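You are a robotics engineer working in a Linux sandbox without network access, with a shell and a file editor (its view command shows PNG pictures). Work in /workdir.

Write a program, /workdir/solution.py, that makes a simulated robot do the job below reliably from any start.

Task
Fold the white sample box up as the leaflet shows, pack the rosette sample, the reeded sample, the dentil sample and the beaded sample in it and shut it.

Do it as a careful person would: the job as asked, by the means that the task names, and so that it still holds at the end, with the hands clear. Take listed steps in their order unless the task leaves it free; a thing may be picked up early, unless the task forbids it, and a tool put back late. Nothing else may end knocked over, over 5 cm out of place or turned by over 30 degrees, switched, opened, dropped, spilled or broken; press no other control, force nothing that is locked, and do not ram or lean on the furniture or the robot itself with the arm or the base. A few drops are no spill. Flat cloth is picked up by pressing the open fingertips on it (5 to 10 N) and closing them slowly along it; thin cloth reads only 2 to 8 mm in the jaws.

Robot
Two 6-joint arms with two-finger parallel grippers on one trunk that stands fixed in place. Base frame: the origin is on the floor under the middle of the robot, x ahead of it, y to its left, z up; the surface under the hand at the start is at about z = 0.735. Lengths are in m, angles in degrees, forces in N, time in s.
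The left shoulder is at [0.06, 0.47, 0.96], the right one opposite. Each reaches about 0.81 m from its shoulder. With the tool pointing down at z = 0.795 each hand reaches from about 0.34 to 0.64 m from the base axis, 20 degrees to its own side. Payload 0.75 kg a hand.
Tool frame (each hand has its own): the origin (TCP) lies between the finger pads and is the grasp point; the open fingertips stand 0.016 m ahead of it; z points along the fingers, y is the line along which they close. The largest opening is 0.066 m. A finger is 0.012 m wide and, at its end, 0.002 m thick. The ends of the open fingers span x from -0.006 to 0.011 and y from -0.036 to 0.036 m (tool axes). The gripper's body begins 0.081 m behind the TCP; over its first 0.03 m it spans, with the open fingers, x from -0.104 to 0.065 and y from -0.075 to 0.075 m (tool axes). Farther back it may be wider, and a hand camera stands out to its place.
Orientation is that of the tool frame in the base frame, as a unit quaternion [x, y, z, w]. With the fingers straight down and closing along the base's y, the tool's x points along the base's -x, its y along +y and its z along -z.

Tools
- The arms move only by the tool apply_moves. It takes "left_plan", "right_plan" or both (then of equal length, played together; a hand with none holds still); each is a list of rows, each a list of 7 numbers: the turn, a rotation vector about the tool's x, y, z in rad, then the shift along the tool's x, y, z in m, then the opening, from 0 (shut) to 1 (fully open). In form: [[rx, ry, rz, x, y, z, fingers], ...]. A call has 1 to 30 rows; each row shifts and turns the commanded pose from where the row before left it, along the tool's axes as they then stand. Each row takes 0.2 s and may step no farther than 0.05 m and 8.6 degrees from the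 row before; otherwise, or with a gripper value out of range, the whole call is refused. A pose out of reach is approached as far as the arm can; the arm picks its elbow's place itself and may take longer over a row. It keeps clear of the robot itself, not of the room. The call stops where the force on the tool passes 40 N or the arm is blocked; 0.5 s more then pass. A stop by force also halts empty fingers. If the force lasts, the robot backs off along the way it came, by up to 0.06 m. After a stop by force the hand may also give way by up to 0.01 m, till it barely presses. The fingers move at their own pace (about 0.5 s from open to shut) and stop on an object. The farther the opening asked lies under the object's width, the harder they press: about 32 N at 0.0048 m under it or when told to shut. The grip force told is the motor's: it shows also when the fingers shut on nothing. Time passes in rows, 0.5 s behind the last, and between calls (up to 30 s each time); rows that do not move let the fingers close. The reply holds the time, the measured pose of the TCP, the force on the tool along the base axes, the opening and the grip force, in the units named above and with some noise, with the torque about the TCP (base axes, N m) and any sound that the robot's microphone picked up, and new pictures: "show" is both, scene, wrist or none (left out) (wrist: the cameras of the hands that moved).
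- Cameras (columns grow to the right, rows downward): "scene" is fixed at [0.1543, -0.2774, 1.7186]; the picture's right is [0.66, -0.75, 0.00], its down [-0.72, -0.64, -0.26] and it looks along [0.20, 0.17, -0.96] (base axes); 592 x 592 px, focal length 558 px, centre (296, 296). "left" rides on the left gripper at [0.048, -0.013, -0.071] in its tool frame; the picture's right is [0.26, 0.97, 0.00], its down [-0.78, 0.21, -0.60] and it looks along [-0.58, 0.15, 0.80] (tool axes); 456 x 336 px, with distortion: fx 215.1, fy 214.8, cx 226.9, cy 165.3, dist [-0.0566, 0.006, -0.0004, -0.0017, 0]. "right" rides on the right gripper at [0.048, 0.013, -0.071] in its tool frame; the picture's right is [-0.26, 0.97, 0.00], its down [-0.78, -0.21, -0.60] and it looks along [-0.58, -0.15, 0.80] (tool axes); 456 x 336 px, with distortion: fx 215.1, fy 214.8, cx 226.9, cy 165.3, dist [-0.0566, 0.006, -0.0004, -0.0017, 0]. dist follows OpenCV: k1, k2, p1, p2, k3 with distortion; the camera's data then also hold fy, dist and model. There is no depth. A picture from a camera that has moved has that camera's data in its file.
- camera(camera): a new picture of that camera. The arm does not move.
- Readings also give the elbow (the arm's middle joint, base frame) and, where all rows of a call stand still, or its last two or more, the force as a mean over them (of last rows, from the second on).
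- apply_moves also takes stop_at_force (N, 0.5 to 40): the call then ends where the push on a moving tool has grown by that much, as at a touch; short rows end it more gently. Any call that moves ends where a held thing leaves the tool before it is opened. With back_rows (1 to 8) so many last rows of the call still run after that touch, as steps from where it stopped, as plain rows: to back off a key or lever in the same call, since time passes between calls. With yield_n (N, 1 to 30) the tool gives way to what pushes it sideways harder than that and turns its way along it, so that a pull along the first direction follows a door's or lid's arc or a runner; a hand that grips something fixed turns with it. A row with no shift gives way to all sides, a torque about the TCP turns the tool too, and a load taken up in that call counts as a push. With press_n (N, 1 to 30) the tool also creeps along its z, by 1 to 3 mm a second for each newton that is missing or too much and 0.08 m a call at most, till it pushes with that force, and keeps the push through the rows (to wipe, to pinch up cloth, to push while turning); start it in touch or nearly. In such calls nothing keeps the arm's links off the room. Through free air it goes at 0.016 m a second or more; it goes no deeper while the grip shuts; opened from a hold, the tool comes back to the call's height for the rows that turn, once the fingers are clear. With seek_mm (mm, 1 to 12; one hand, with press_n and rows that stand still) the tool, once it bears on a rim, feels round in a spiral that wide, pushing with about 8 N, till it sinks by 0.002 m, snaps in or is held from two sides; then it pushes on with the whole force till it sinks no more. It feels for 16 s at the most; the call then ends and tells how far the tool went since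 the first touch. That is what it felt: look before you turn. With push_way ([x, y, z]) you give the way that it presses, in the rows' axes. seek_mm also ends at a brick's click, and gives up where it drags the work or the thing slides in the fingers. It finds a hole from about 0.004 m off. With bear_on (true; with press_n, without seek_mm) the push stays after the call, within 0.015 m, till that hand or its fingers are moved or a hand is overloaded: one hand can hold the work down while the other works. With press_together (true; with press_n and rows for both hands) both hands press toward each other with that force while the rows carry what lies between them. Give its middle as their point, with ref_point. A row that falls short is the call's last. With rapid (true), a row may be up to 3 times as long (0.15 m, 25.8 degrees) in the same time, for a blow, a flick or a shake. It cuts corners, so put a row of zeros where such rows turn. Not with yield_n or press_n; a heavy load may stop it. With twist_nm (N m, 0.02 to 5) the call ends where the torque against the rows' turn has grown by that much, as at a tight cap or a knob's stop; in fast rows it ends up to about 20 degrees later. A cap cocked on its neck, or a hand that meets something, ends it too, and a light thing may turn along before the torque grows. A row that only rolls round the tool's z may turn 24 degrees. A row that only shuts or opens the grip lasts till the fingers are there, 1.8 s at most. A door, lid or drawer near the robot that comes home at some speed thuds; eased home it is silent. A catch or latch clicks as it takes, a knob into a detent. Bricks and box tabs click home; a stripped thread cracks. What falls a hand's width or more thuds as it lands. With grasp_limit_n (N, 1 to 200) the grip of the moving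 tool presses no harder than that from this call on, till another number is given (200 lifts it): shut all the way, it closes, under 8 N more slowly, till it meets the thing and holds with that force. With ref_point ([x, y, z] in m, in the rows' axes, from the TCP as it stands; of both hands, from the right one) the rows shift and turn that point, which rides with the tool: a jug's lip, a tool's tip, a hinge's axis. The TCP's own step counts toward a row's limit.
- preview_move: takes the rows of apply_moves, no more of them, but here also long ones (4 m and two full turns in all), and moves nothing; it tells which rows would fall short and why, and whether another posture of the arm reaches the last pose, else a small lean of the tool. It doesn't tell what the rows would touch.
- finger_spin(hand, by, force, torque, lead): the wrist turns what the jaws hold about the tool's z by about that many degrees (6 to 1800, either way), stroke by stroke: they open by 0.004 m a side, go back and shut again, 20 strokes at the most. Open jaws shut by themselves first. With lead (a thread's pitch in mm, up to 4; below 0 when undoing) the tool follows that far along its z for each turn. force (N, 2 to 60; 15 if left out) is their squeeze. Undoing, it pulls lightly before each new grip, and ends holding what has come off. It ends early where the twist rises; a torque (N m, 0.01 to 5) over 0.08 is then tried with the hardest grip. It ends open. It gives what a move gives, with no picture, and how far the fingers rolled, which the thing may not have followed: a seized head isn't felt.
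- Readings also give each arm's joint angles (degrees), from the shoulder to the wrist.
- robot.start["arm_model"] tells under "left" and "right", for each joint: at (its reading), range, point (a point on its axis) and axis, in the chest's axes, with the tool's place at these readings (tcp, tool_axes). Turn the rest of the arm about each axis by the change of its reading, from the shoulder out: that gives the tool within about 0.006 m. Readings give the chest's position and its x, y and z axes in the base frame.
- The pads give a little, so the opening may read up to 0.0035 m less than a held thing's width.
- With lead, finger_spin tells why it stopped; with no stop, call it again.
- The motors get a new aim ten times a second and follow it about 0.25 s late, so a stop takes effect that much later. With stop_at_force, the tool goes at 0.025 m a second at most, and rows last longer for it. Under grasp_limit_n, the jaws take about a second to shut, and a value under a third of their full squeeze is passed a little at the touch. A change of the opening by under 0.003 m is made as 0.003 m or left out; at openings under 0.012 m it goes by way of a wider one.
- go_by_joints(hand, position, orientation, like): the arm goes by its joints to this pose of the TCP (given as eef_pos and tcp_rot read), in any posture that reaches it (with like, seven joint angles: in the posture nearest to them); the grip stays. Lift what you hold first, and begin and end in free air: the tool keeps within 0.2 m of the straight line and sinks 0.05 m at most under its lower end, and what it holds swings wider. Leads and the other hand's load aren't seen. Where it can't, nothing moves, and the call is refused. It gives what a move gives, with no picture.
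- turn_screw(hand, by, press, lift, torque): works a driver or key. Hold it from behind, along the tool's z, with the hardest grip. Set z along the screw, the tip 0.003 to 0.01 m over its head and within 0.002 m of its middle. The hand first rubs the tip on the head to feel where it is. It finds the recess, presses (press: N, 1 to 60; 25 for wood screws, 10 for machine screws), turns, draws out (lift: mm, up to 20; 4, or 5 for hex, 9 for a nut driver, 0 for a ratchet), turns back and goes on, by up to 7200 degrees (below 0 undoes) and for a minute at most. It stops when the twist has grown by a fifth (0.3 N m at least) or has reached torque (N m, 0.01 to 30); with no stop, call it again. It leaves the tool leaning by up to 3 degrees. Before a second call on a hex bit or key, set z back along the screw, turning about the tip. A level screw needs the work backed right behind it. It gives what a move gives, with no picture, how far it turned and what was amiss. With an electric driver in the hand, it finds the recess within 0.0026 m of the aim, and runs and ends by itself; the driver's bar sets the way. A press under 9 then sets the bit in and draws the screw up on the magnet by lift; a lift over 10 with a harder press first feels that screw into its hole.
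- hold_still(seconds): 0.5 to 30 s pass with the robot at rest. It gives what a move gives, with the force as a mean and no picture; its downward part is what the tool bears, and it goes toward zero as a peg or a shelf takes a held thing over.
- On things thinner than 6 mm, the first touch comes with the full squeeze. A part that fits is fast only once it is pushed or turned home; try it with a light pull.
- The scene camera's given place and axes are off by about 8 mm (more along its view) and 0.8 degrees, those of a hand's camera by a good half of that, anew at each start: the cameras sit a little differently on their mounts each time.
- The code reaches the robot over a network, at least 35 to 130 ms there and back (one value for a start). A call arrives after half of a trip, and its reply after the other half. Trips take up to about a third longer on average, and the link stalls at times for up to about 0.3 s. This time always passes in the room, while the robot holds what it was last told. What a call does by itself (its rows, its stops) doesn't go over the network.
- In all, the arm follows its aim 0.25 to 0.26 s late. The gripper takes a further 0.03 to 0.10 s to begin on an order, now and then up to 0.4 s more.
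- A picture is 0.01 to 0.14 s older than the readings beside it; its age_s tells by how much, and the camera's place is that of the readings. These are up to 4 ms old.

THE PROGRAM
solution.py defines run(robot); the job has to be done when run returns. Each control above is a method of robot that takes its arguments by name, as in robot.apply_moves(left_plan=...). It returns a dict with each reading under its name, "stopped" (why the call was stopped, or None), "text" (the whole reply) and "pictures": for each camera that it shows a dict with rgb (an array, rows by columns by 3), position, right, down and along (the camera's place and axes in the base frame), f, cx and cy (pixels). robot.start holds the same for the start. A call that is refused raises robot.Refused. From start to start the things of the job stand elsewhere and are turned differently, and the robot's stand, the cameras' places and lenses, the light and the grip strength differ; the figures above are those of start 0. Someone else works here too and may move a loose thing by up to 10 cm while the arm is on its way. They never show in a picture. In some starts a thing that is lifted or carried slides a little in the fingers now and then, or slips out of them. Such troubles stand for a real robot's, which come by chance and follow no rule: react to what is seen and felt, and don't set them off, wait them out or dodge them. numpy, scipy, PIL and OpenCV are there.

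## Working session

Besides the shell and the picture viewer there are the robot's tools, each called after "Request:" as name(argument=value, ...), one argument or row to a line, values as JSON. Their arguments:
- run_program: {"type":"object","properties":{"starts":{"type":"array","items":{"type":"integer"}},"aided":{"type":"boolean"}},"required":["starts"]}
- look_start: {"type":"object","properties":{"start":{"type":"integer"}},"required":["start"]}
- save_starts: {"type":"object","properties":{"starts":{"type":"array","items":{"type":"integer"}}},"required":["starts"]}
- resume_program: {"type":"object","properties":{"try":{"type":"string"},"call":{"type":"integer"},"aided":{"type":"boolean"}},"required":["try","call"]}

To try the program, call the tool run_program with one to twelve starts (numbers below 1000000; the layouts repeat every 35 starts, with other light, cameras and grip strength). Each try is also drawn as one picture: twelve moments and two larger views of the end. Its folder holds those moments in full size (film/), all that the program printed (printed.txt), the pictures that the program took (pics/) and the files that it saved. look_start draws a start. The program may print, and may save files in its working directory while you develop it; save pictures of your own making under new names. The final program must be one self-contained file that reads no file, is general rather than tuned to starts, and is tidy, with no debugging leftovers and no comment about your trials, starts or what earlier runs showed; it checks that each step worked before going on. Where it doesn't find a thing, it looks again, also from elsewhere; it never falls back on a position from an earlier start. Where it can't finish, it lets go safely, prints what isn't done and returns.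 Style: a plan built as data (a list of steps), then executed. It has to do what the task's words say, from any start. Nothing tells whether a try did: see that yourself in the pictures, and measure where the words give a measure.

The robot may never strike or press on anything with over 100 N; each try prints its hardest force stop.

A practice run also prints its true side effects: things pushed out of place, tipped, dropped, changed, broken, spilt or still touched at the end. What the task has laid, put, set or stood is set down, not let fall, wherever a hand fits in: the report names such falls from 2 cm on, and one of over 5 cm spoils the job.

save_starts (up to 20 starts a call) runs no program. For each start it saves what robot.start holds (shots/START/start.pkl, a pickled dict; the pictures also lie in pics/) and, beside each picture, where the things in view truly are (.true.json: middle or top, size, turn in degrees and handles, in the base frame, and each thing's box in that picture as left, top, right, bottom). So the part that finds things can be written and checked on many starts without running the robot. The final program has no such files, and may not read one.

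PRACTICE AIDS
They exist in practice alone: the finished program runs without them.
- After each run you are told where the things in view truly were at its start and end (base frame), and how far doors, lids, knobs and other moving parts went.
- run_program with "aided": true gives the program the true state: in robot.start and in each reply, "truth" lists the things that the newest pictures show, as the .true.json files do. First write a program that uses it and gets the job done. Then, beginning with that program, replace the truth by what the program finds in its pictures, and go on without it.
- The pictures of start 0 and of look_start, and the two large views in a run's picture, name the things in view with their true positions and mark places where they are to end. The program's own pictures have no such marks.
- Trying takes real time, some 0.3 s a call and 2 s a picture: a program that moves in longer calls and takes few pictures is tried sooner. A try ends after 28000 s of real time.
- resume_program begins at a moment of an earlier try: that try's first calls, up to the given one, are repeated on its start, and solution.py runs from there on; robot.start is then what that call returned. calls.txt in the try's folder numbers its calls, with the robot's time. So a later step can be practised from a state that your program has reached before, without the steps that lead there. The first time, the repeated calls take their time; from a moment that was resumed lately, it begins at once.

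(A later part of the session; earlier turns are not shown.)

```bash
cd /workdir; cat src/e_job.py
```

```text
# ------------------------------------------------------------------------------ looking, moving

FOR_SIDES = (0.318, 0.0, -90.0)     # where the box stands for each part of the work: x, y, yaw
FOR_FRONT = (0.35, -0.01, 0.0)
FOR_LID = (0.35, -0.06, 0.0)
ASIDE = (0.40, -0.50)               # where the tray waits meanwhile

CAMERA, GAZE = np.array([0.048, 0.0, -0.071]), np.array([-0.37, 0.0, 0.929])     # in the tool's axes
Hold = namedtuple("Hold", "u v force z lean bracket", defaults=(CARD, 22, 0))


def stance(point, axes, distance):
    """The way from which a hand's camera sees a point clear of the fingers."""
    return Way(point + axes @ (FINGERTIP - CAMERA - GAZE * distance), axes, WIDEST)


class Bench:
    """What the robot knows of the things on the table, and how it looks at them and shifts them."""

    def __init__(self, robot):
        self.rig = Rig(robot)
        self.left, self.right = self.rig.left, self.rig.right
        self.calibration = Calibration([self.left, self.right])
        self.box, self.hold = Box(), None
        self.tray = self.tray_home = None

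    @property
    def headroom(self):
        """Height over the table at which the fingers pass over the box."""
        return 0.21 if self.box["back wall"] > 10 and self.box["lid"] < 75 else 0.11

    def park(self):
        for hand in sorted((self.left, self.right), key=lambda hand: hand.pressing):
            hand.park(self.headroom)

    def scene(self):
        return View(self.rig.robot.camera(camera="scene")["pictures"]["scene"])

    def picture(self, hand, way=None):
        if way:
            hand.travel(way, self.headroom)
        self.rig.wait(0.5)
        return View(self.rig.robot.camera(camera=hand.side)["pictures"][hand.side], hand)

    def view_of(self, hand, point, distance=0.33, leans=(33, 42, 52)):
        """A picture of a point, taken from the hand's own side."""
        ways = [stance(point, tool(90, lean, toward * hand.sign), distance) for lean in leans for toward in (50, 90)]
        return self.picture(hand, next((way for way in ways if hand.margin([way]) > 3), ways[-1]))

    def calibrate(self, count):
        """Take pictures of the flat blank from postures of all sorts, and fit the arms to them."""
        calibration, kept = self.calibration, len(self.calibration.shots)
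        calibration.begin(self.box)
        for hand in (self.left, self.right):
            self.park()
            for way in self.postures(hand, count):
                if calibration.add(self.picture(hand, way)):
                    box, misfits = calibration.solve()
            if sum(shot[0].hand is hand for shot in calibration.shots[kept:]) < count // 2:
                misfits = np.full(kept + 1, np.inf)
                break
        self.park()
        if np.percentile(misfits[kept:], 80) > 40:
            del calibration.shots[kept:], calibration.poses[-1]
            raise Trouble("the pictures of the blank don't agree")
        self.box = box

    def postures(self, hand, count):
        """Ways to look at the blank that differ as much as they can, in a short round."""
        ways = [stance(self.box.at(0, v), tool(jaw, lean, toward), distance)
                for jaw in range(0, 360, 45) for v, distance in ((-0.03, 0.25), (0.14, 0.25), (0.06, 0.42))
                for lean, toward in ((0, 0), (35, 90 * hand.sign), (30, 0), (30, 180), (25, -70 * hand.sign))]
        ways = [way for way in ways if way.point[2] > TABLE + 0.1 and way.point[0] > 0.2
                and way.point[1] * -hand.sign < 0.2 and (way.point - way.axes @ [0.1, 0, 0.13])[0] < 0.56
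                and hand.margin([way]) > 6]
        if len(ways) < count:
            raise Trouble("the blank is out of the hand's sight")
        joints = np.array([hand.posture(way) for way in ways]) * [3, 3, 2, 1.5, 1.5, 0.8]
        gaps = np.linalg.norm(joints[:, None] - joints, axis=2)
        chosen = [gaps.sum(axis=1).argmin()]
        while len(chosen) < count:
            chosen.append(gaps[chosen].min(axis=0).argmax())
        tour = [chosen.pop(0)]
        while chosen:
            tour.append(chosen.pop(gaps[tour[-1], chosen].argmin()))
        return [ways[i] for i in tour]

    def find_blank(self):
        box, score = search_box(self.scene(), Box(0.40, 0.10), (0.27, 180), (0.015, 6))
        if score < 0.3:
            box, score = search_box(self.view_of(self.left, np.array([0.36, 0.12, TABLE]), 0.45),
                                    Box(0.40, 0.10), (0.27, 180), (0.015, 6))
        if score < 0.3:
            raise Trouble("the blank is not to be seen")
        self.box = box

    def read_box(self, view, doubtful):
        """Fit the box to a picture; the doubtful hinges may stand at any angle in their ranges."""
        def fitted(box):
            box = fit_box(view, box).box
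            for hinge, (low, high) in doubtful.items():
                box = scan_hinge(view, box, hinge, np.arange(low, high + 1, 3))
            return fit_box(view, box, list(doubtful), reach=5)

        fit = fitted(self.box)
        if fit.matched < 100 or fit.agreement < 0.8:
            moved = search_box(view, self.box, (0.14, 40), (0.01, 5))[0]
            fit = max(fit, fitted(moved), key=lambda fit: fit.matched * fit.agreement)
        return fit

    def look(self, hand, v=0.05, doubtful=None, z=0.0):
        """Bring the box's pose and its doubtful hinges up to date; look from elsewhere if need be."""
        for shift, distance in ((0, 0.33), (0.06, 0.42), (-0.05, 0.36)):
            before = self.box
            fit = self.read_box(self.view_of(hand, before.at(0, v + shift, z), distance), doubtful or {})
            if fit.matched >= 60 and fit.agreement >= 0.65:
                self.box = fit.box
                if np.linalg.norm(fit.box.at(0, v) - before.at(0, v)) < 0.05:
                    return self.box
        self.park()
        box, score = search_box(self.scene(), self.box, (0.2, 90), (0.012, 6))
        if score > 0.3:
            self.box = box
        raise Trouble("the box is not where it was")

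    def stage(self, station, worker, hold=None):
        """Have the box at a station, with the other hand holding it down or out of the way."""
        helper = self.rig.other(worker)
        if hold and hold == self.hold and helper.pressing:
            return
        if hold:
            self.park()
        else:
            helper.park(self.headroom)
        for _ in range(7):
            off = self.look(helper if hold else worker).pose - station
            if np.abs(off[:2]).max() < 0.014 and abs(wrap(off[2])) < 7:
                break
            self.park()
            (self.carry if max(self.box["left side"], self.box["right side"]) > 75 else self.slide)(station)
            self.park()
        else:
            raise Trouble("the box can't be brought to its place")
        if hold:
            toward = 90 * helper.sign
            helper.press(self.box.at(hold.u, hold.v, hold.z), tool(90 + hold.bracket, hold.lean, toward), hold.force)
            self.hold = hold

    @staticmethod
    def drag(hand, start, end, axes):
        hand.press(start, axes, 6)
        hand.move(Way(end, axes, force=-UP * 6), stride=0.012)
        hand.lift()

    def slide(self, station):
        """Slide the flat blank under one fingertip, or turn it under two."""
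        middle, goal = (box.at(0, 0.058, CARD) for box in (self.box, Box(*station)))
        turn = wrap(station[2] - self.box.yaw)
        if abs(turn) < 6 or np.linalg.norm(goal - middle) > 0.05:
            hand = self.left if middle[1] > -0.03 else self.right
            self.drag(hand, middle, goal, tool(90, 20, 110 * hand.sign))
            turn = 0
        else:
            sweep = np.clip(turn * 1.2, -80, 80)
            times = steps(0, 1, max(abs(sweep) / 5, np.linalg.norm(goal - middle) / 0.008))
            paths = [[Way(middle + (goal - middle) * t + hand.sign * 0.085 * heading(90 + sweep * (t - 0.5)),
                          tool(90, 20, 110 * hand.sign), force=-UP * 6, rows=1) for t in (0, *times)]
                     for hand in (self.left, self.right)]
            for hand, path in zip((self.left, self.right), paths):
                hand.press(path[0].point, path[0].axes, 6)
            self.rig.together(*paths)
            self.left.lift()
            self.right.lift()
            turn = sweep / 1.2
        yaw = self.box.yaw + turn
        self.box = self.box.placed((*(goal - 0.058 * heading(yaw + 90))[:2], yaw))

    def carry(self, station):
        """Take the box by a standing side and slide it over the table."""
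        change = np.append(station[:2] - self.box.pose[:2], wrap(station[2] - self.box.yaw))
        times = steps(0, 1, max(3, abs(change[2]) / 5, np.linalg.norm(change[:2]) / 0.007))
        boxes = [self.box.placed(self.box.pose + change * [min(1, t / 0.6), min(1, t / 0.6), t]) for t in (0, *times)]
        options = [(hand, [Way(box.at(sign * 0.0925, v, 0.028), tool(box.yaw + jaw), rows=1) for box in boxes])
                   for hand in (self.right, self.left) for sign, side in SIDES.items()
                   for v in (0, -0.03, 0.03) for jaw in (0, 180) if self.box[f"{side} side"] > 75]
        hand, path = max(options, key=lambda option: min(15, option[0].margin(option[1][::3] + option[1][-1:])))
        self.grip(hand, path[0], 0.03, 0.035, 10)
        hand.move(*path[1:])
        hand.settle(0.0015, free=False)
        self.box = boxes[-1]
        self.let_go(hand, path[-1], 0.016, 0.04)

    def grip(self, hand, way, opening, back, force, width=CARD):
        """Come along the fingers to a way and shut them on what is there."""
        ready = replace(way, opening=opening, rows=0)
        hand.travel(ready.backed(back), self.headroom, grasp_limit_n=force)
        hand.move(ready, stride=0.011, free=True)
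        hand.settle(0.0015)
        hand.move(replace(way, rows=1))
        if hand.reading("finger_force") < 3:
            self.rig.wait(1)
        self.check_grip(hand, width)

    @staticmethod
    def check_grip(hand, width=CARD):
        if not max(0.0008, width - 0.005) < hand.opening < width + 0.004:
            raise Slipped(f"the jaws read {hand.opening * 1000:.0f} mm in place of {width * 1000:.0f}")

    @staticmethod
    def let_go(hand, way, opening, back):
        hand.extra = np.zeros(6)
        with suppress(Slipped):
            hand.move(replace(way, opening=opening, squeeze=False, rows=2))
        hand.move(way.backed(back, opening=opening, squeeze=False, rows=3))

    def look_for_tray(self):
        if self.tray is None:
            self.tray = find_tray(self.scene(), (0.42, -0.2), 0.22)[0]
        for distance, span in ((0.33, 0.15), (0.45, 0.28), (0.33, 0.15)):
            pose, score = find_tray(self.view_of(self.right, np.append(self.tray[:2], TABLE), distance), self.tray, span)
            if score > 0.5:
                near, self.tray = np.linalg.norm(pose[:2] - self.tray[:2]) < 0.06, pose
                if near:
                    return pose
        self.tray = None
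        raise Trouble("the tray is not to be seen")

    def move_tray(self, goal):
        """Draw the tray along with a fingertip set in its middle."""
        for _ in range(3):
            pose = self.look_for_tray()
            if np.linalg.norm(pose[:2] - goal[:2]) < 0.015:
                return
            self.tray = np.append(goal[:2], pose[2])
            self.drag(self.right, *(np.append(end[:2], TABLE + TRAY_FLOOR) for end in (pose, goal)), tool(120))
        raise Trouble("the tray doesn't follow the finger")
```

```bash
cd /workdir; cat src/f_fold.py
```

```text
# -------------------------------------------------------------------------------------- the job

def on_lid(wall, lid, along, off=0.0):
    """Point (v, z) so far along the lid from its hinge and so far off its middle plane, inward."""
    return (np.array([BACK, CARD / 2]) + (LID - BACK) * arrow(wall)
            + along * arrow(wall + lid) + off * arrow(wall + lid + 90))


def on_flap(wall, lid, flap, along, off=0.0):
    total = wall + lid + flap
    return on_lid(wall, lid, FLAP - LID) + along * arrow(total) + off * arrow(total + 90)


def on_inner_wall(wall, curl, along):
    """Point (v, z) on the outer face of the inner wall as it curls over, and which way that wall points."""
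    front = 180 - wall
    top = front - min(90, max(0, curl - 18) / 2 * (1 + max(0, curl - 120) / 540))
    hinge = np.array([FRONT, CARD / 2]) + (FRONT - FOLD) * arrow(front) + (FOLD - INNER) * arrow(top)
    return hinge + along * arrow(front - curl) + CARD / 2 * arrow(front - curl + 90), front - curl


def between(keys, count):
    """Even steps from each row of keys to the next; count tells how many for a pair."""
    keys = np.array(keys, float)
    return [[start + (end - start) * t for t in steps(0, 1, count(start, end))] for start, end in zip(keys, keys[1:])]


class Job(Bench):
    """The steps of the job. Each looks first, does what is left to do and checks it."""

    def survey(self):
        self.left.start()
        self.right.start()
        self.find_blank()
        self.calibrate(6)

    def clear_bench(self):
        self.left.park()
        if self.tray_home is None:
            self.tray_home = self.look_for_tray()
        self.move_tray(ASIDE)

    def lay_blank(self):
        self.stage(FOR_SIDES, self.left)
        self.calibrate(6)

    def pinch_up(self, hand, hinge, edge, outward, width):
        """Start a flat panel's fold: one finger stands behind its crease, the other lifts its edge."""
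        azimuth = self.box.yaw + outward
        out, inner = heading(azimuth), -outer_finger(azimuth)
        wide = width + 0.014
        level = np.degrees(0.0021 / wide)
        way = Way(self.box.at(*edge, CARD) - out * (width + 0.008), leaning(azimuth, level), wide, inner)
        hand.travel(way.shifted(UP * 0.03), grasp_limit_n=14)
        hand.move(way.shifted(UP * 0.005), stride=0.008, free=True)
        hand.settle(0.001)
        hand.move(replace(way, rows=3), replace(way, force=-UP * 4, rows=2))
        way = way.shifted(out * 0.006, opening=width + 0.002, force=-UP * 4, rows=4)
        hand.move(way)
        way = replace(way, force=-UP * 10, rows=2)
        hand.move(way)
        way = replace(way, squeeze=True, rows=4)
        hand.move(way)
        with suppress(Slipped):
            hand.move(*(replace(way, axes=leaning(azimuth, lean), rows=1) for lean in steps(level, -42, 18)))
            hand.order = hand.opening / WIDEST
            hand.move(replace(way, axes=leaning(azimuth, -42), opening=hand.opening + 0.004,
                              force=np.zeros(3), squeeze=False, rows=2))
        hand.order = hand.opening / WIDEST
        free = hand.aimed()
        hand.move(free.shifted(UP * 0.004, rows=2), free.shifted(UP * 0.04 - out * 0.01, axes=leaning(azimuth, -28), rows=4))
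        self.box = self.box.folded({hinge: 18})

    def start_fold(self, station, hand, hinge, edge, outward, width):
        """Pinch a panel up till its edge stands high enough for a finger to get under it."""
        self.stage(station, hand)
        for _ in range(4):
            if self.look(hand, edge[1] * 0.7, {hinge: (0, 60)})[hinge] > 9:
                return
            self.pinch_up(hand, hinge, edge, outward, width)
        raise Trouble(f"the {hinge} stays flat")

    def start_side(self, sign):
        self.start_fold(FOR_SIDES, self.right if sign > 0 else self.left, f"{SIDES[sign]} side",
                        (sign * 0.1395, 0), 90 - 90 * sign, 0.048)

    def fold_side(self, sign):
        """Get a finger under a side and sweep it well past upright, since the card springs back."""
        hand, hinge = self.right if sign > 0 else self.left, f"{SIDES[sign]} side"
        self.stage(FOR_SIDES, hand, Hold(0, 0, 9))
        box = self.look(hand, 0, {hinge: (0, 100)})
        toward = 90 * hand.sign

        def way(angle, radius=0.038, push=0.0):
            u, z = radius * arrow(angle) - CARD / 2 * arrow(angle + 90)
            across, up = arrow(angle + 90) * push
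            return Way(box.at(sign * (SIDE + u), 0, CARD / 2 + z), leaning(toward, 44), 0.02, outer_finger(toward),
                       box.way(sign * across, 0, up), 1)

        hand.approach(way(0, 0.06).shifted(UP * 0.008, rows=0), 0.026)
        hand.move(way(0, 0.04).shifted(UP * 0.0055, rows=4))
        hand.move(*(way(angle, push=2.5) for angle in np.linspace(16, 144, 25)))
        hand.settle(0.0015, free=False)
        self.rig.wait(12)
        hand.extra = np.zeros(6)
        hand.move(*(way(angle) for angle in steps(144, 72, 7)), replace(way(72, 0.068), rows=3))
        self.box = box.folded({hinge: 88})
        angle = self.look(hand, 0, {hinge: (0, 110)})[hinge]
        if angle < 80:
            raise Trouble(f"the {hinge} stands at {angle:.0f} degrees")
        self.box = self.box.folded({f"{SIDES[sign]} {end} ear": -8 for end in ("front", "back")})

    def roll_panel(self, hand, way, start, top, force, back=0.04, seconds=12):
        """Take a free panel by its faces, swing it round its crease, hold it there and ease it back."""
        self.grip(hand, way(start), 0.04, back, force)
        hand.move(*(way(angle) for angle in steps(start, top, (top - start) / 6.3)))
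        self.check_grip(hand)
        self.rig.wait(seconds)
        hand.move(*(way(angle) for angle in steps(top, 0.6 * top, 8)))
        self.check_grip(hand)
        self.let_go(hand, way(0.6 * top), 0.016, back + 0.005)

    def fold_ear(self, sign, end):
        hand, hinge = self.left if end > 0 else self.right, f"{SIDES[sign]} {'back' if end > 0 else 'front'} ear"
        self.stage(FOR_FRONT, hand, Hold(0, -0.145 if end > 0 else 0.15, 8))
        box = self.look(hand, 0.07 * end)

        def way(angle, jaw):
            azimuth = box.yaw + end * (90 + sign * angle)
            return Way(box.at(sign * SIDE, end * EAR, 0.031) + heading(azimuth) * 0.036, tool(azimuth + jaw), rows=1)

        jaw = max((90, -90), key=lambda jaw: min(20, hand.margin([way(a, jaw) for a in range(-10, 147, 12)])) - jaw / 90)
        self.roll_panel(hand, lambda angle: way(angle, jaw), box[hinge], 146, 8, 0.035)
        self.box = box.folded({hinge: 87})

    def start_front(self):
        self.start_fold(FOR_FRONT, self.right, "inner wall", (0, -0.170), -90, 0.045)

    def roll_front(self):
        """One finger rolls the inner wall up and over the ears; the other comes to back the front wall."""
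        hand, u = self.right, 0.025
        self.stage(FOR_FRONT, hand, Hold(-0.045, 0.005, 12, lean=28, bracket=180))
        box = self.look(hand, -0.05)
        toward = box.yaw - 90
        outer = outer_finger(toward)

        def way(wall, curl):
            (tip, points), lean, opening = on_inner_wall(wall, curl, 0.03), 45, 0
            if points > 117:
                tip = on_inner_wall(wall, curl, 0.045)[0] - 0.015 * arrow(117)
            tip = np.maximum(tip - 0.002 * arrow(lean) * np.clip(points / 90, 0, 1), [-1, 0.004])
            if points < 70:
                normal = arrow(270 - wall)
                span = tip - (np.array([FRONT, CARD / 2]) + 0.024 * arrow(180 - wall) + CARD / 2 * normal)
                lean = np.clip(np.degrees(np.arctan2(span[1], span[0])), 0, 45)
                opening = min(span @ normal / (arrow(lean) @ normal), (70 - points) * 0.001)
            return Way(box.at(u, *tip), leaning(toward, lean), opening, -outer, box.way(0, *arrow(points + 90)) * -2, 1)

        edge = Way(box.at(u, on_inner_wall(0, 18, 0.045)[0][0], 0.004), leaning(toward, 45))
        hand.approach(edge.shifted(box.way(0, -0.012, 0.003)), 0.027, grasp_limit_n=30)
        hand.move(edge.shifted(box.way(0, 0.005), rows=4))
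        keys = [(0, 18), (12, 30), (30, 50), (55, 80), (70, 98), (90, 105), (90, 135), (90, 160)]
        for part in between(keys, lambda start, end: 12):
            hand.move(*(way(*key) for key in part))
        self.box = box.folded({"front wall": 90, "wall top": 90, "inner wall": 90,
                               **{f"{side} front ear": 90 for side in SIDES.values()}})
        astride = Way(box.at(u, FRONT - CARD / 2, 0.022), leaning(toward, 0), 0.026, outer, rows=2)
        hand.move(astride, grasp_limit_n=200)
        low = astride.shifted(-UP * 0.013, force=-UP * 3, rows=5)
        hand.move(low)
        hand.move(replace(low, opening=0.018, force=np.zeros(3), rows=2),
                  replace(low, opening=0.0095, force=np.zeros(3), squeeze=True, rows=4))
        self.rig.wait(3)
        self.check_grip(hand, 0.0095)
        self.let_go(hand, Way(box.at(u, -0.068, 0.01), astride.axes), 0.03, 0.06)

    def lock_front(self):
        """Press the top of the double wall till its tabs click into the base."""
        hand = self.right
        self.stage(FOR_FRONT, hand, Hold(-0.045, 0.005, 12, lean=28, bracket=180))
        for u in (0.0, 0.05, -0.02):
            if self.rig.clicks >= 2:
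                break
            hand.press(self.box.at(u, -0.0665, 0.0515), tool(self.box.yaw + 180), 10)
            hand.lift()
        if self.look(hand, 0.05, {"front wall": (0, 99)})["front wall"] < 80 or self.rig.clicks < 2:
            raise Trouble("the tabs have not clicked home")
        self.box = self.box.folded({"front wall": 90})

    def start_flap(self):
        self.start_fold(FOR_LID, self.left, "lid flap", (0, 0.290), 90, 0.038)

    def under_lid(self, tip, lean, push, wall_and_lid):
        """Shut fingers that push the lid from behind, at a point (v, z)."""
        return Way(self.box.at(0, *tip), leaning(self.box.yaw + 90, lean), rows=1,
                   force=self.box.way(0, *arrow(wall_and_lid + 90)) * push)

    def raise_back(self):
        """Get under the flap and lift the lid till the back wall is upright; it sinks half way back."""
        hand = self.left
        self.stage(FOR_LID, hand, Hold(0, -0.01, 10))
        box = self.look(hand, 0.15)

        def way(wall, lid, flap, lean, depth, push=1.5):
            tip = on_flap(wall, lid, flap, 0.038, -0.0035) - depth * arrow(max(wall + lid + flap, 108 - lean))
            return self.under_lid(np.maximum(tip, [0, 0.004]), lean, push, wall + lid)

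        hand.approach(replace(self.under_lid((0.302, 0.007), 45, 0, 0), rows=0), 0.027, grasp_limit_n=30)
        hand.move(replace(self.under_lid((0.285, 0.004), 45, 0, 0), rows=4))
        keys = [(0, 0, 18, 45, 0.006), (2, 2, 22, 45, 0.014), (8, 5, 24, 55, 0.024), (20, 7, 24, 62, 0.026),
                (50, 8, 22, 62, 0.024), (88, 9, 22, 55, 0.022)]
        self.box = box.folded({"back wall": 43, "lid flap": 22})
        for part in between(keys, lambda start, end: max(5, (end - start)[:2].sum() / 2)):
            hand.move(*(way(*key) for key in part))
        self.rig.wait(10)
        hand.move(*(way(*key, push=0) for key in between([keys[-1], (35, 0, 18, 62, 0.02)], lambda *_: 16)[0]))
        hand.move(hand.aimed().backed(0.05))
        if self.look_at_lid()["back wall"] < 30:
            raise Trouble("the back wall has stayed down")

    def look_at_lid(self, *doubtful):
        ranges = {"back wall": (0, 70), "lid flap": (-25, 95), **{hinge: (0, 105) for hinge in doubtful}}
        return self.look(self.left, 0.15, ranges, z=0.08)

    def fold_wing(self, sign):
        hand, hinge = self.left, f"{SIDES[sign]} lid wing"
        self.stage(FOR_LID, hand, Hold(0, -0.01, 10))
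        for top in (162, 166, None):
            box = self.look_at_lid(hinge)
            if box[hinge] > 85:
                return
            if not top:
                raise Trouble(f"the {hinge} stands at {box[hinge]:.0f} degrees")
            slope = box["back wall"] + box["lid"]
            along, inward, outward = box.way(0, *arrow(slope)), box.way(0, *arrow(slope + 90)), box.way(sign, 0)
            crease = box.at(sign * WING, *on_lid(box["back wall"], box["lid"], 0.221 - LID))

            def way(angle, jaw):
                radial, normal = (arrow(a) @ [outward, inward] for a in (angle, angle + 90))
                fingers = -(arrow(8) @ [along, radial])
                return Way(crease + radial * 0.037, np.column_stack([np.cross(normal * jaw, fingers), normal * jaw, fingers]), rows=1)

            jaw = max((1, -1), key=lambda jaw: hand.margin([way(angle, jaw) for angle in range(0, top + 1, 11)]))
            self.roll_panel(hand, lambda angle: way(angle, jaw), box[hinge], top, 30)
            self.box = box.folded({hinge: 88})

    def fold_flap(self):
        """The flap is left short of square, so that it will press on the front wall and hold the lid."""
        hand = self.left
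        self.stage(FOR_LID, hand, Hold(0, -0.01, 10))
        for top in (101, 104, None):
            box = self.look_at_lid()
            start = box["lid flap"]
            if start > 52:
                return
            if not top:
                raise Trouble(f"the lid flap stands at {start:.0f} degrees")

            def way(flap):
                wall = box["back wall"] - 10 * np.clip((flap - start) / (top - start), 0, 1)
                return Way(box.at(0, *on_flap(wall, box["lid"], flap, 0.024)),
                           leaning(box.yaw + 90, 90 - wall - box["lid"] - flap), rows=1)

            self.roll_panel(hand, way, start, top, 10, seconds=8)
            self.box = box.folded({"lid flap": 59, "back wall": box["back wall"] - 7})

    def look_for_sample(self, name):
        """Find a sample on the tray or near it, then look at it from straight above."""
        tray, box = np.append(self.tray[:2], TABLE), self.box.at(0, 0)
        for point, distance in ((tray, 0.3), (tray, 0.42), ((tray + box) / 2, 0.4), (box - [0, 0.12, 0], 0.36)):
            view = self.view_of(self.right, point, distance, (22, 33, 42))
            pose, score = find_sample(view, name, point, 0.2)
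            if score > 0.5:
                above = stance(np.append(pose[:2], TABLE), tool(90, 22, 0), 0.23)
                pose, score = find_sample(self.picture(self.right, above), name, pose, 0.03)
                if score > 0.6:
                    return pose
        raise Trouble(f"the {name} sample is not to be seen")

    def pack(self, name):
        hand, kind = self.right, SAMPLES[name]
        self.stage(FOR_LID, hand)
        width, height = kind.size[1], 0.004
        slot = Way(self.box.at(*kind.slot, CARD + height), tool(self.box.yaw + 180))
        pose = self.look_for_sample(name)
        jaw = 150 if kind.rounded else 135 + wrap(2 * (pose[2] + 90 - 135)) / 2
        way = Way(np.append(pose[:2], TABLE + TRAY_FLOOR + height), tool(jaw))
        self.grip(hand, way, width + 0.02, 0.035, 20, width)
        low = way.shifted(UP * 0.026)
        near = slot.shifted(self.box.way(0, -0.14 - kind.slot[1], 0.027))
        hand.move(low, near, stride=0.03, free=True)
        self.check_grip(hand, width)
        hand.move(near.shifted(UP * 0.035), slot.shifted(UP * 0.062), free=True)
        hand.settle()
        self.check_grip(hand, width)
        hand.move(slot.shifted(UP * 0.006), stride=0.012, free=True)
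        hand.settle()
        hand.move(replace(slot, rows=3), replace(slot, force=-UP * 2, rows=2))
        self.check_grip(hand, width)
        self.let_go(hand, slot, width + 0.008, 0.065)

    def on_top(self, wall, lid, push=2.0, off=0.0):
        """One finger on the lid; as that comes down, the other one moves to stand behind the back wall."""
        total = wall + lid
        lean, opening = np.interp(total, [25, 50, 100, 125], [66, 62, 52, 45]), 0
        tip = on_lid(wall, lid, 0.05, -CARD / 2 - off) + 0.002 * arrow(-lean) * np.clip((170 - total) / 80, 0, 1)
        if total > 118:
            behind = BACK + 0.0025 - tip[0]
            lean = min(lean, np.degrees(np.arctan2(tip[1] - 0.032, behind)))
            opening = min(behind / arrow(lean)[0], (total - 118) * 0.0022)
        return replace(self.under_lid(tip, lean, push, total), opening=opening, finger=-outer_finger(self.box.yaw + 90))

    def lower_lid(self, *keys, push=2.0, stride=2.5):
        for part in between(keys, lambda start, end: (end - start).sum() / stride):
            self.left.move(*(self.on_top(*key, push) for key in part))

    def shut(self):
        left, right = self.left, self.right
        self.stage(FOR_LID, left, Hold(0, -0.070, 8, WALL_TOP, 50))
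        wall = self.look_at_lid()["back wall"] - 3
        box = self.box

        def scoop(wall, lid, lean):
            tip = on_lid(wall, lid, 0.135, -0.0035) - 0.02 * arrow(max(wall + lid, 108 - lean))
            return self.under_lid(tip, lean, 1.5, wall + lid)

        first = replace(scoop(wall, 0, 60), force=np.zeros(3), rows=0)
        left.travel(first.shifted(box.way(0, 0.06)), self.headroom, grasp_limit_n=200)
        left.move(first, stride=0.012, free=True)
        left.settle(0.002)
        left.move(*(scoop(*key) for key in between([(wall, 0, 60), (55, 3, 62)], lambda a, b: (b - a)[0] / 2)[0]),
                  replace(self.on_top(55, 3), rows=6))
        self.lower_lid((55, 3), (70, 4), (89, 15), (89, 40), (89, 60))
        axes = leaning(box.yaw - 90, 45)

        def tuck(lid, flap, push=3.0):
            return Way(box.at(0, *on_flap(90, lid, flap, 0.03, -0.0035)), axes, rows=1,
                       force=box.way(0, *arrow(lid - 90)) * push)

        right.lift(0.01)
        right.move(Way(box.at(0, -0.11, 0.066), axes, rows=3), Way(box.at(0, -0.115, 0.095), axes, rows=3))
        self.lower_lid((89, 60), (89, 68))
        right.move(replace(tuck(68, 38, 0), rows=4), free=True)
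        right.settle(0.0015)
        right.move(*(tuck(np.interp(flap, [60, 104], [68, 73]), flap, np.interp(flap, [50, 70], [0, 3]))
                     for flap in steps(38, 104, 15)))
        self.rig.together([self.on_top(89, lid) for lid in steps(68, 79, 8)],
                          [tuck(73, 104).shifted(-UP * z) for z in steps(0, 0.002, 8)])
        right.move(Way(box.at(0, -0.075, 0.06), axes, rows=3), Way(box.at(0, -0.12, 0.09), axes, rows=3))
        self.lower_lid((89, 79), (90, 89), push=4, stride=1)
        self.rig.wait(12)
        left.move(self.on_top(90, 89, 0, 0.004).shifted(box.way(0, 0.004), rows=2))
        left.move(left.aimed().shifted(UP * 0.05))
        self.box = box.folded({"back wall": 89, "lid": 92, "lid flap": 88})
        self.park()
        self.rig.wait(5)
        if self.look(right, 0, {"lid": (30, 96)}, z=0.04)["lid"] < 84:
            raise Trouble("the lid has sprung open")

    def push_box_away(self):
        """Push the shut box along by its front till the tray's place is free."""
        hand = self.right
        self.left.park()
        for _ in range(3):
            box = self.look(hand, 0, z=0.04)
            way = self.tray_home[1] + 0.16 - box.at(0, FRONT)[1]
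            if way < 0.01:
                return
            start = Way(box.at(0, FRONT - 0.014, 0.02), tool(box.yaw + 180, 35, box.yaw - 90), WIDEST)
            hand.approach(start)
            hand.move(start.shifted(box.way(0, way + 0.008)), stride=0.01)
            self.box = box.placed(box.pose + box.way(0, way))
        raise Trouble("the box is in the tray's way")

    def return_tray(self):
        self.move_tray(self.tray_home)

    def recover(self):
        """Open on whatever is held, draw back along the fingers and park."""
        for hand in sorted((self.left, self.right), key=lambda hand: hand.pressing):
            with suppress(Trouble, self.rig.robot.Refused):
                if not hand.parked and not hand.pressing and hand.opening > 0.0008:
                    self.let_go(hand, hand.aimed(), min(WIDEST, hand.opening + 0.012), 0.02)
            with suppress(Trouble, self.rig.robot.Refused):
                hand.park(self.headroom)


Step = namedtuple("Step", "name action arguments", defaults=((),))

PLAN = [
    Step("find the blank and calibrate the arms", Job.survey),
    Step("draw the tray aside", Job.clear_bench),
    Step("lay the blank between the arms", Job.lay_blank),
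    Step("start the left side", Job.start_side, (-1,)),
    Step("start the right side", Job.start_side, (1,)),
    Step("fold up the left side", Job.fold_side, (-1,)),
    Step("fold up the right side", Job.fold_side, (1,)),
    Step("fold in the right front ear", Job.fold_ear, (1, -1)),
    Step("fold in the left front ear", Job.fold_ear, (-1, -1)),
    Step("fold in the right back ear", Job.fold_ear, (1, 1)),
    Step("fold in the left back ear", Job.fold_ear, (-1, 1)),
    Step("start the front wall", Job.start_front),
    Step("roll the front wall up and over", Job.roll_front),
    Step("lock the front wall's tabs", Job.lock_front),
    Step("get at the lid's edge", Job.start_flap),
    Step("raise the back wall", Job.raise_back),
    Step("fold the right wing", Job.fold_wing, (1,)),
    Step("fold the left wing", Job.fold_wing, (-1,)),
    Step("fold the lid's flap", Job.fold_flap),
    *(Step(f"pack the {name} sample", Job.pack, (name,)) for name in SAMPLES),
    Step("shut the box", Job.shut),
    Step("make room for the tray", Job.push_box_away),
    Step("put the tray back", Job.return_tray),
]


def attempt(job, step, tries=3):
    for _ in range(tries):
        try:
            step.action(job, *step.arguments)
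            return True
        except (Trouble, job.rig.robot.Refused) as trouble:
            print(f"{step.name}: {trouble}")
            job.recover()
    return False


def run(robot):
    job = Job(robot)
    for number, step in enumerate(PLAN):
        if not attempt(job, step):
            print("Not done:", "; ".join(step.name for step in PLAN[number:]))
            return
    job.park()
    print("The box is folded, packed and shut.")
```

```bash
cd /workdir; cat devrun.py dv.py t3.py last.sh build.sh ed.py solution.py; ls runs | tail -12
```

```text
"dev wrapper: logs, saves views and state, resumes"
import sys,os,glob,pickle,traceback,time,importlib.util,shutil,numpy as np
np.set_printoptions(precision=1,suppress=True,linewidth=200)
def load():
    shutil.copy('/workdir/main.py','main_used.py')
    sp=importlib.util.spec_from_file_location('main','main_used.py'); M=importlib.util.module_from_spec(sp); sys.modules['main']=M; sp.loader.exec_module(M); return M
class Proxy:
    def __init__(s,r): s._r=r; s.start=r.start; s.Refused=r.Refused; s.n=0; s.T={}; s.fresh=set(); s.job=None; s.f=open('log.txt','w'); s.jf=open('joints.pkl','wb'); s.upd(r.start); s.last=''; s.t=r.start.get('time_s',0)
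    def upd(s,o):
        s.fresh=set()
        for t in o.get('truth',[]): n=t['name'].replace('white sample box','').strip() or 'box'; s.T[n]=t; s.fresh.add(n)
    def log(s,*a): print(*a,file=s.f,flush=True)
    def truth(s):
        ab=lambda n:''.join(w[0] for w in n.split()); b=s.T.get('box')
        if not b: return ''
        now={ab(n):round(t['now']) for n,t in s.T.items() if 'now' in t}; now['@']=f"{b['centre'][0]:.3f},{b['centre'][1]:.3f},{b['yaw']:.0f}"+(f",t{b['tilt']}" if b['tilt'] else '')
        for n,t in s.T.items():
            if 'sample' in n: now[n[:3] if n[0]!='s' else 'tray']=f"{t['centre'][0]:.3f},{t['centre'][1]:.3f},{t['centre'][2]:.3f},{t['yaw']:.0f}"+(f",t{t['tilt']}" if t['tilt'] else '')
        old=s.last or {}; s.last=now
        return ' '.join(f'{k}={v}' for k,v in now.items() if old.get(k,0)!=v)
    def __getattr__(s,name):
        def call(**kw):
            o=getattr(s._r,name)(**kw); s.n+=1; s.upd(o); s.t=o.get('time_s',s.t)
            if name!='camera':
                fr=[f for f in traceback.extract_stack() if f.filename.endswith('main_used.py') and f.name not in('play','move','attempt','run','wait')]
                txt=f"{s.n} {'>'.join(f.name for f in fr[-3:])}:{fr[-1].lineno if fr else ''}"
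                if s.job:
                    rig=s.job.rig; keep=rig.reply; rig.reply=o
                    for h in(rig.left,rig.right):
                        if h.side+'_plan' in kw: txt+=f" {h.side[0].upper()} e{(h.fingertip()-h.fingertip(h.aim))*1e3} F{np.round(h.reading('contact_force')).astype(int)} op{h.opening*1e3:.1f}/{h.reading('finger_force'):.0f}"
                    pickle.dump((s.n,[f.name for f in fr],[dict(side=h.side,moved=h.side+'_plan' in kw,aim=h.aim,drift=h.drift,sent=h.sent,q=h.joints(),force=h.force,F=h.reading('contact_force'),zero=h.zero,tip=h.tip) for h in(rig.left,rig.right)]),s.jf); s.jf.flush()
                    rig.reply=keep
                s.log(txt,'|',s.truth(),*(['STOP',o['stopped'][:110]] if o.get('stopped') else []),*[l[:120] for l in o['text'].split('\n') if 'heard' in l or 'short' in l])
            return o
        return call
def go(robot,cheat=False,until=None,skip=0,tweak=None):
    M=load(); P=Proxy(robot); os.makedirs('views',exist_ok=True); os.makedirs('state',exist_ok=True); first=0
    k=os.path.basename(os.getcwd()).split('start')[1].split('_')[0]
    if robot.start.get('time_s',0)>0:
        c=[f for f in sorted(glob.glob(f'/workdir/runs/*_start{k}/state/*.pkl')) if abs(float(f.split('_')[-1][:-4])-robot.start['time_s'])<.06]
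        first,P.n,P.T,job=pickle.load(open(c[-1],'rb')); job.rig.robot=P; P.log('restored',c[-1]); first+=skip
        for a,v in vars(M.Job(type('R',(),{'start':pickle.load(open(f'/workdir/shots/0/start.pkl','rb'))}))).items(): vars(job).setdefault(a,v)
    else: job=M.Job(P)
    P.job=job
    def truebox(b):
        t=P.T['box']; return M.Box(*t['centre'][:2],t['yaw'],{**b.angles,**{n:x['now'] for n,x in P.T.items() if 'now' in x}})
    pic=M.Bench.picture; V=M.View.__init__
    def init(s,picture,hand=None): V(s,picture,hand); s.raw=picture
    M.View.__init__=init
    def dump(view,kind,*more):
        h=view.hand; pickle.dump((view.raw,h and (h.side,view.joints,h.zero,h.mount),P.T,P.fresh,*more),open(f'views/{P.n:04d}_{kind}.pkl','wb'))
    rb=M.Bench.read_box
    def read_box(s,view,doubtful):
        dump(view,'box',(s.box.pose,s.box.angles),doubtful); fit=rb(s,view,doubtful); b=fit.box
        txt=f"  SEE {P.n} n{fit.matched} a{fit.agreement:.2f} {b.x:.3f},{b.y:.3f},{b.yaw:.1f} "+' '.join(f'{n}={b[n]:.0f}' for n in doubtful)
        if 'box' in P.T:
            t=truebox(b); e=np.r_[(b.pose-t.pose)[:2]*1e3,M.wrap(b.yaw-t.yaw),[b[n]-t[n] for n in doubtful]]; txt+=f' err{e}'
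            if np.abs(e).max()>5 or fit.matched<60 or fit.agreement<.65:
                txt+=' BAD'
                if cheat: fit=fit._replace(box=M.Box(*t.pose,{**s.box.angles,**{n:t[n] for n in doubtful}}),matched=200,agreement=1)
        P.log(txt); return fit
    M.Bench.read_box=read_box
    ft,fs=M.find_tray,M.find_sample
    def find_tray(view,*a):
        dump(view,'tray',a); p,sc=ft(view,*a); t=P.T.get('sample tray'); P.log(f'  TRAY {P.n} {p*[1e3,1e3,1]} s{sc:.2f}',t and (p[:2]-t['centre'][:2])*1e3); return p,sc
    def find_sample(view,name,*a):
        dump(view,name,a); p,sc=fs(view,name,*a); t=P.T.get(name+' sample'); P.log(f'  {name} {P.n} {p*[1e3,1e3,1]} s{sc:.2f}',t and ((p[:2]-t['centre'][:2])*1e3,round(M.wrap(2*(p[2]-t['yaw']))/2))); return p,sc
    M.find_tray,M.find_sample=find_tray,find_sample
    ca=M.Bench.calibrate
    def calibrate(s,n):
        try: ca(s,n)
        finally:
            c=s.calibration
            if c.shots:
                P.log('  CAL',c.solve()[1].round(),s.box.pose*[1e3,1e3,1])
                for h in c.hands: P.log('  ',h.side,np.degrees(h.zero).round(2).tolist(),h.mount[:3]*1e3,np.degrees(h.mount[3:]),'sag',np.degrees(h.sag).round(2).tolist())
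    M.Bench.calibrate=calibrate
    if tweak: tweak(M,job,P)
    t0=time.time()
    for i,step in list(enumerate(M.PLAN))[first:until]:
        rig=job.rig; keep=rig.reply; rig.robot=None; rig.reply={a:b for a,b in keep.items() if a not in('pictures','truth')}
        shots=job.calibration.shots
        if i>2: job.calibration.shots=[]
        for sh in job.calibration.shots:
            for a in('colour','card','wood','raw','edges','normals'): vars(sh[0]).pop(a,None)
        pickle.dump((i,P.n,P.T,job),open(f'state/{i:02d}_{P.n}_{P.t:.1f}.pkl','wb')); rig.robot=P; rig.reply=keep
        P.log(f'== {i} {step.name} call {P.n} t{P.t:.0f} real{time.time()-t0:.0f}')
        if not M.attempt(job,step): print('FAILED',i,step.name); P.log('FAILED'); return
    if until is None: job.park(); print('done')
    else:
        rig=job.rig; rig.robot=None; rig.reply={a:b for a,b in rig.reply.items() if a not in('pictures','truth')}; job.calibration.shots=[]
        pickle.dump((until,P.n,P.T,job),open(f'state/{until:02d}_{P.n}_{P.t:.1f}.pkl','wb'))
    P.log(f'== end call {P.n} t{P.t:.0f} real{time.time()-t0:.0f}')
"dev helpers for offline vision"
import pickle,json,glob,sys,time,numpy as np,cv2
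import main as M
np.set_printoptions(precision=3,suppress=True,linewidth=170)
class Fake:
    def __init__(s,start): s.start=start
def labels(v):
    im=np.clip(v.colour*[163,124,79],0,255).astype(np.uint8); o=(im*.6).astype(np.uint8)
    o[v.card]+=np.uint8([0,0,100]); o[v.wood]+=np.uint8([0,60,0])
    for p in np.rint(v.edges).astype(int): o[p[1],p[0]]=(255,255,0)
    return o[...,::-1].copy()
def overlay(v,box,cam=None,sc=2,im=None):
    cam=cam or v.camera
    im=np.clip(v.colour*[163,124,79],0,255).astype(np.uint8)[...,::-1] if im is None else im
    im=cv2.resize(im,None,fx=sc,fy=sc,interpolation=cv2.INTER_CUBIC)
    for p in np.rint((v.edges+.5)*sc-.5).astype(int): im[p[1],p[0]]=(0,255,255)
    for p in cam.silhouette(box)[1]: cv2.circle(im,tuple(int(x) for x in np.rint((p+.5)*sc-.5)),1,(255,0,0),-1)
    return im
def mosaic(ims,cols,out='/tmp/t.png',sc=1):
    H=max(i.shape[0] for i in ims);W=max(i.shape[1] for i in ims); m=np.zeros((-(-len(ims)//cols)*H,cols*W,3),np.uint8)
    for k,i in enumerate(ims): m[k//cols*H:k//cols*H+i.shape[0],k%cols*W:k%cols*W+i.shape[1]]=i
    cv2.imwrite(out,cv2.resize(m,None,fx=sc,fy=sc,interpolation=cv2.INTER_AREA))
def truth0(k):
    T={}
    for c in('scene','left','right'):
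        for t in json.load(open(f'/workdir/shots/{k}/pics/000_{c}.true.json'))['things']: T[t['name']]=t
    return T
class FH:
    def __init__(s,k,side,joints,zero,mount):
        s.arm=M.Arm(pickle.load(open(f'/workdir/shots/{k%35}/start.pkl','rb')),side); s.j=joints; s.zero=zero; s.mount=mount; s.side=side
    def joints(s): return s.j
def loadview(f):
    raw,h,T,fresh,*more=pickle.load(open(f,'rb')); k=int(f.split('start')[1].split('/')[0].split('_')[0])
    return M.View(raw,h and FH(k,*h)),T,fresh,more
def truebox(T,ang={}):
    t=T['box']; return M.Box(*t['centre'][:2],t['yaw'],{**ang,**{n:x['now'] for n,x in T.items() if 'now' in x}})
def rgb(v): return np.clip(v.colour*[163,124,79],0,255).astype(np.uint8)[...,::-1].copy()
def jlog(run):
    f=open(run+'/joints.pkl','rb'); L=[]
    while True:
        try: L.append(pickle.load(f))
        except EOFError: return L
def calviews(run):
    "views taken while calibrating, as lists per series"
    k=int(run.split('start')[1]); rig=M.Rig(Fake(pickle.load(open(f'/workdir/shots/{k%35}/start.pkl','rb')))); out=[]; last=-99
    files=[f for f in sorted(glob.glob(run+'/pics/*.png')) if 'scene' not in f and '/000_' not in f]
    for f,(n,fr,hs) in zip(files,[x for x in jlog(run) if x[1][-1]=='picture']):
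        if fr[-2]=='calibrate':
            i=int('right' in f); h=(rig.left,rig.right)[i]; d=hs[i]
            p=json.load(open(f[:-3]+'json')); p['rgb']=cv2.imread(f)[...,::-1]; h.joints=lambda d=d:d['q']; v=M.View(p,h); v.raw=p; v.d=d
            if n-last>12: out.append([])
            out[-1].append(v); last=n
    return rig,out
from dv import *
run=sys.argv[1]; rig,S=calviews(run); cal=M.Calibration([rig.left,rig.right]); print([len(s) for s in S])
ims=[]
for s,p in zip(S,eval(sys.argv[2])):
    cal.begin(M.Box(*p))
    for v in s:
        ok=cal.add(v)
        if ok: cal.solve()
b,chi=cal.solve()
for (v,fit,w,_),c,r in zip(cal.shots,chi,cal.result.fun[24:].reshape(-1,6)):
    e=np.linalg.solve(w,r); ch,px,nn=fit.camera.silhouette(fit.box); d,j=M.cKDTree(v.edges).query(px); k=d<1.5; m=((v.edges[j]-px)*nn).sum(1)[k]
    print(v.hand.side[0],fit.matched,round(c),(e[:3]*1e3).round(1),np.degrees(e[3:]).round(2),'h%.2f'%(fit.camera.place[2]-.735),'out %.2f sd %.2f'%(m.mean(),m.std()),'age',v.raw['age_s'],'white',np.median(v.raw['rgb'][v.card],axis=0))
    ims.append(overlay(v,fit.box,fit.camera,2))
mosaic([ims[i] for i in(0,3,7,9)],2,sc=.8)
print(cal.poses)
for h in cal.hands: print(np.degrees(h.zero).round(2),(h.mount[:3]*1e3).round(1),np.degrees(h.mount[3:]).round(2))
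D=${RUN:-$(ls -d /workdir/runs/* | tail -1)}; grep -E "${1:-.}" $D/log.txt | cut -c1-${2:-170}; grep -A14 Traceback $D/printed.txt; echo $D
cd /workdir; cat src/[a-z]_*.py > main.py
def sub(f,a,b,n=1):
    f='/workdir/src/'+f if '/' not in f else f
    s=open(f).read(); assert s.count(a)>=1,('missing',f,a[:60]); assert n==0 or s.count(a)==n,('many',s.count(a),a[:60]); open(f,'w').write(s.replace(a,b))
def cut(f,a,z,b):
    "replace from a up to (not including) z"
    f='/workdir/src/'+f if '/' not in f else f
    s=open(f).read(); i=s.index(a); j=s.index(z,i+1); open(f,'w').write(s[:i]+b+s[j:])
import sys; sys.path.insert(0,'/workdir')
import devrun
def run(robot): devrun.go(robot,cheat=True)
028_start12
029_start12
030_start12
031_start12
032_start12
033_start12
034_start12
035_start12
036_start0
037_start3
037_start6
037_start8
```

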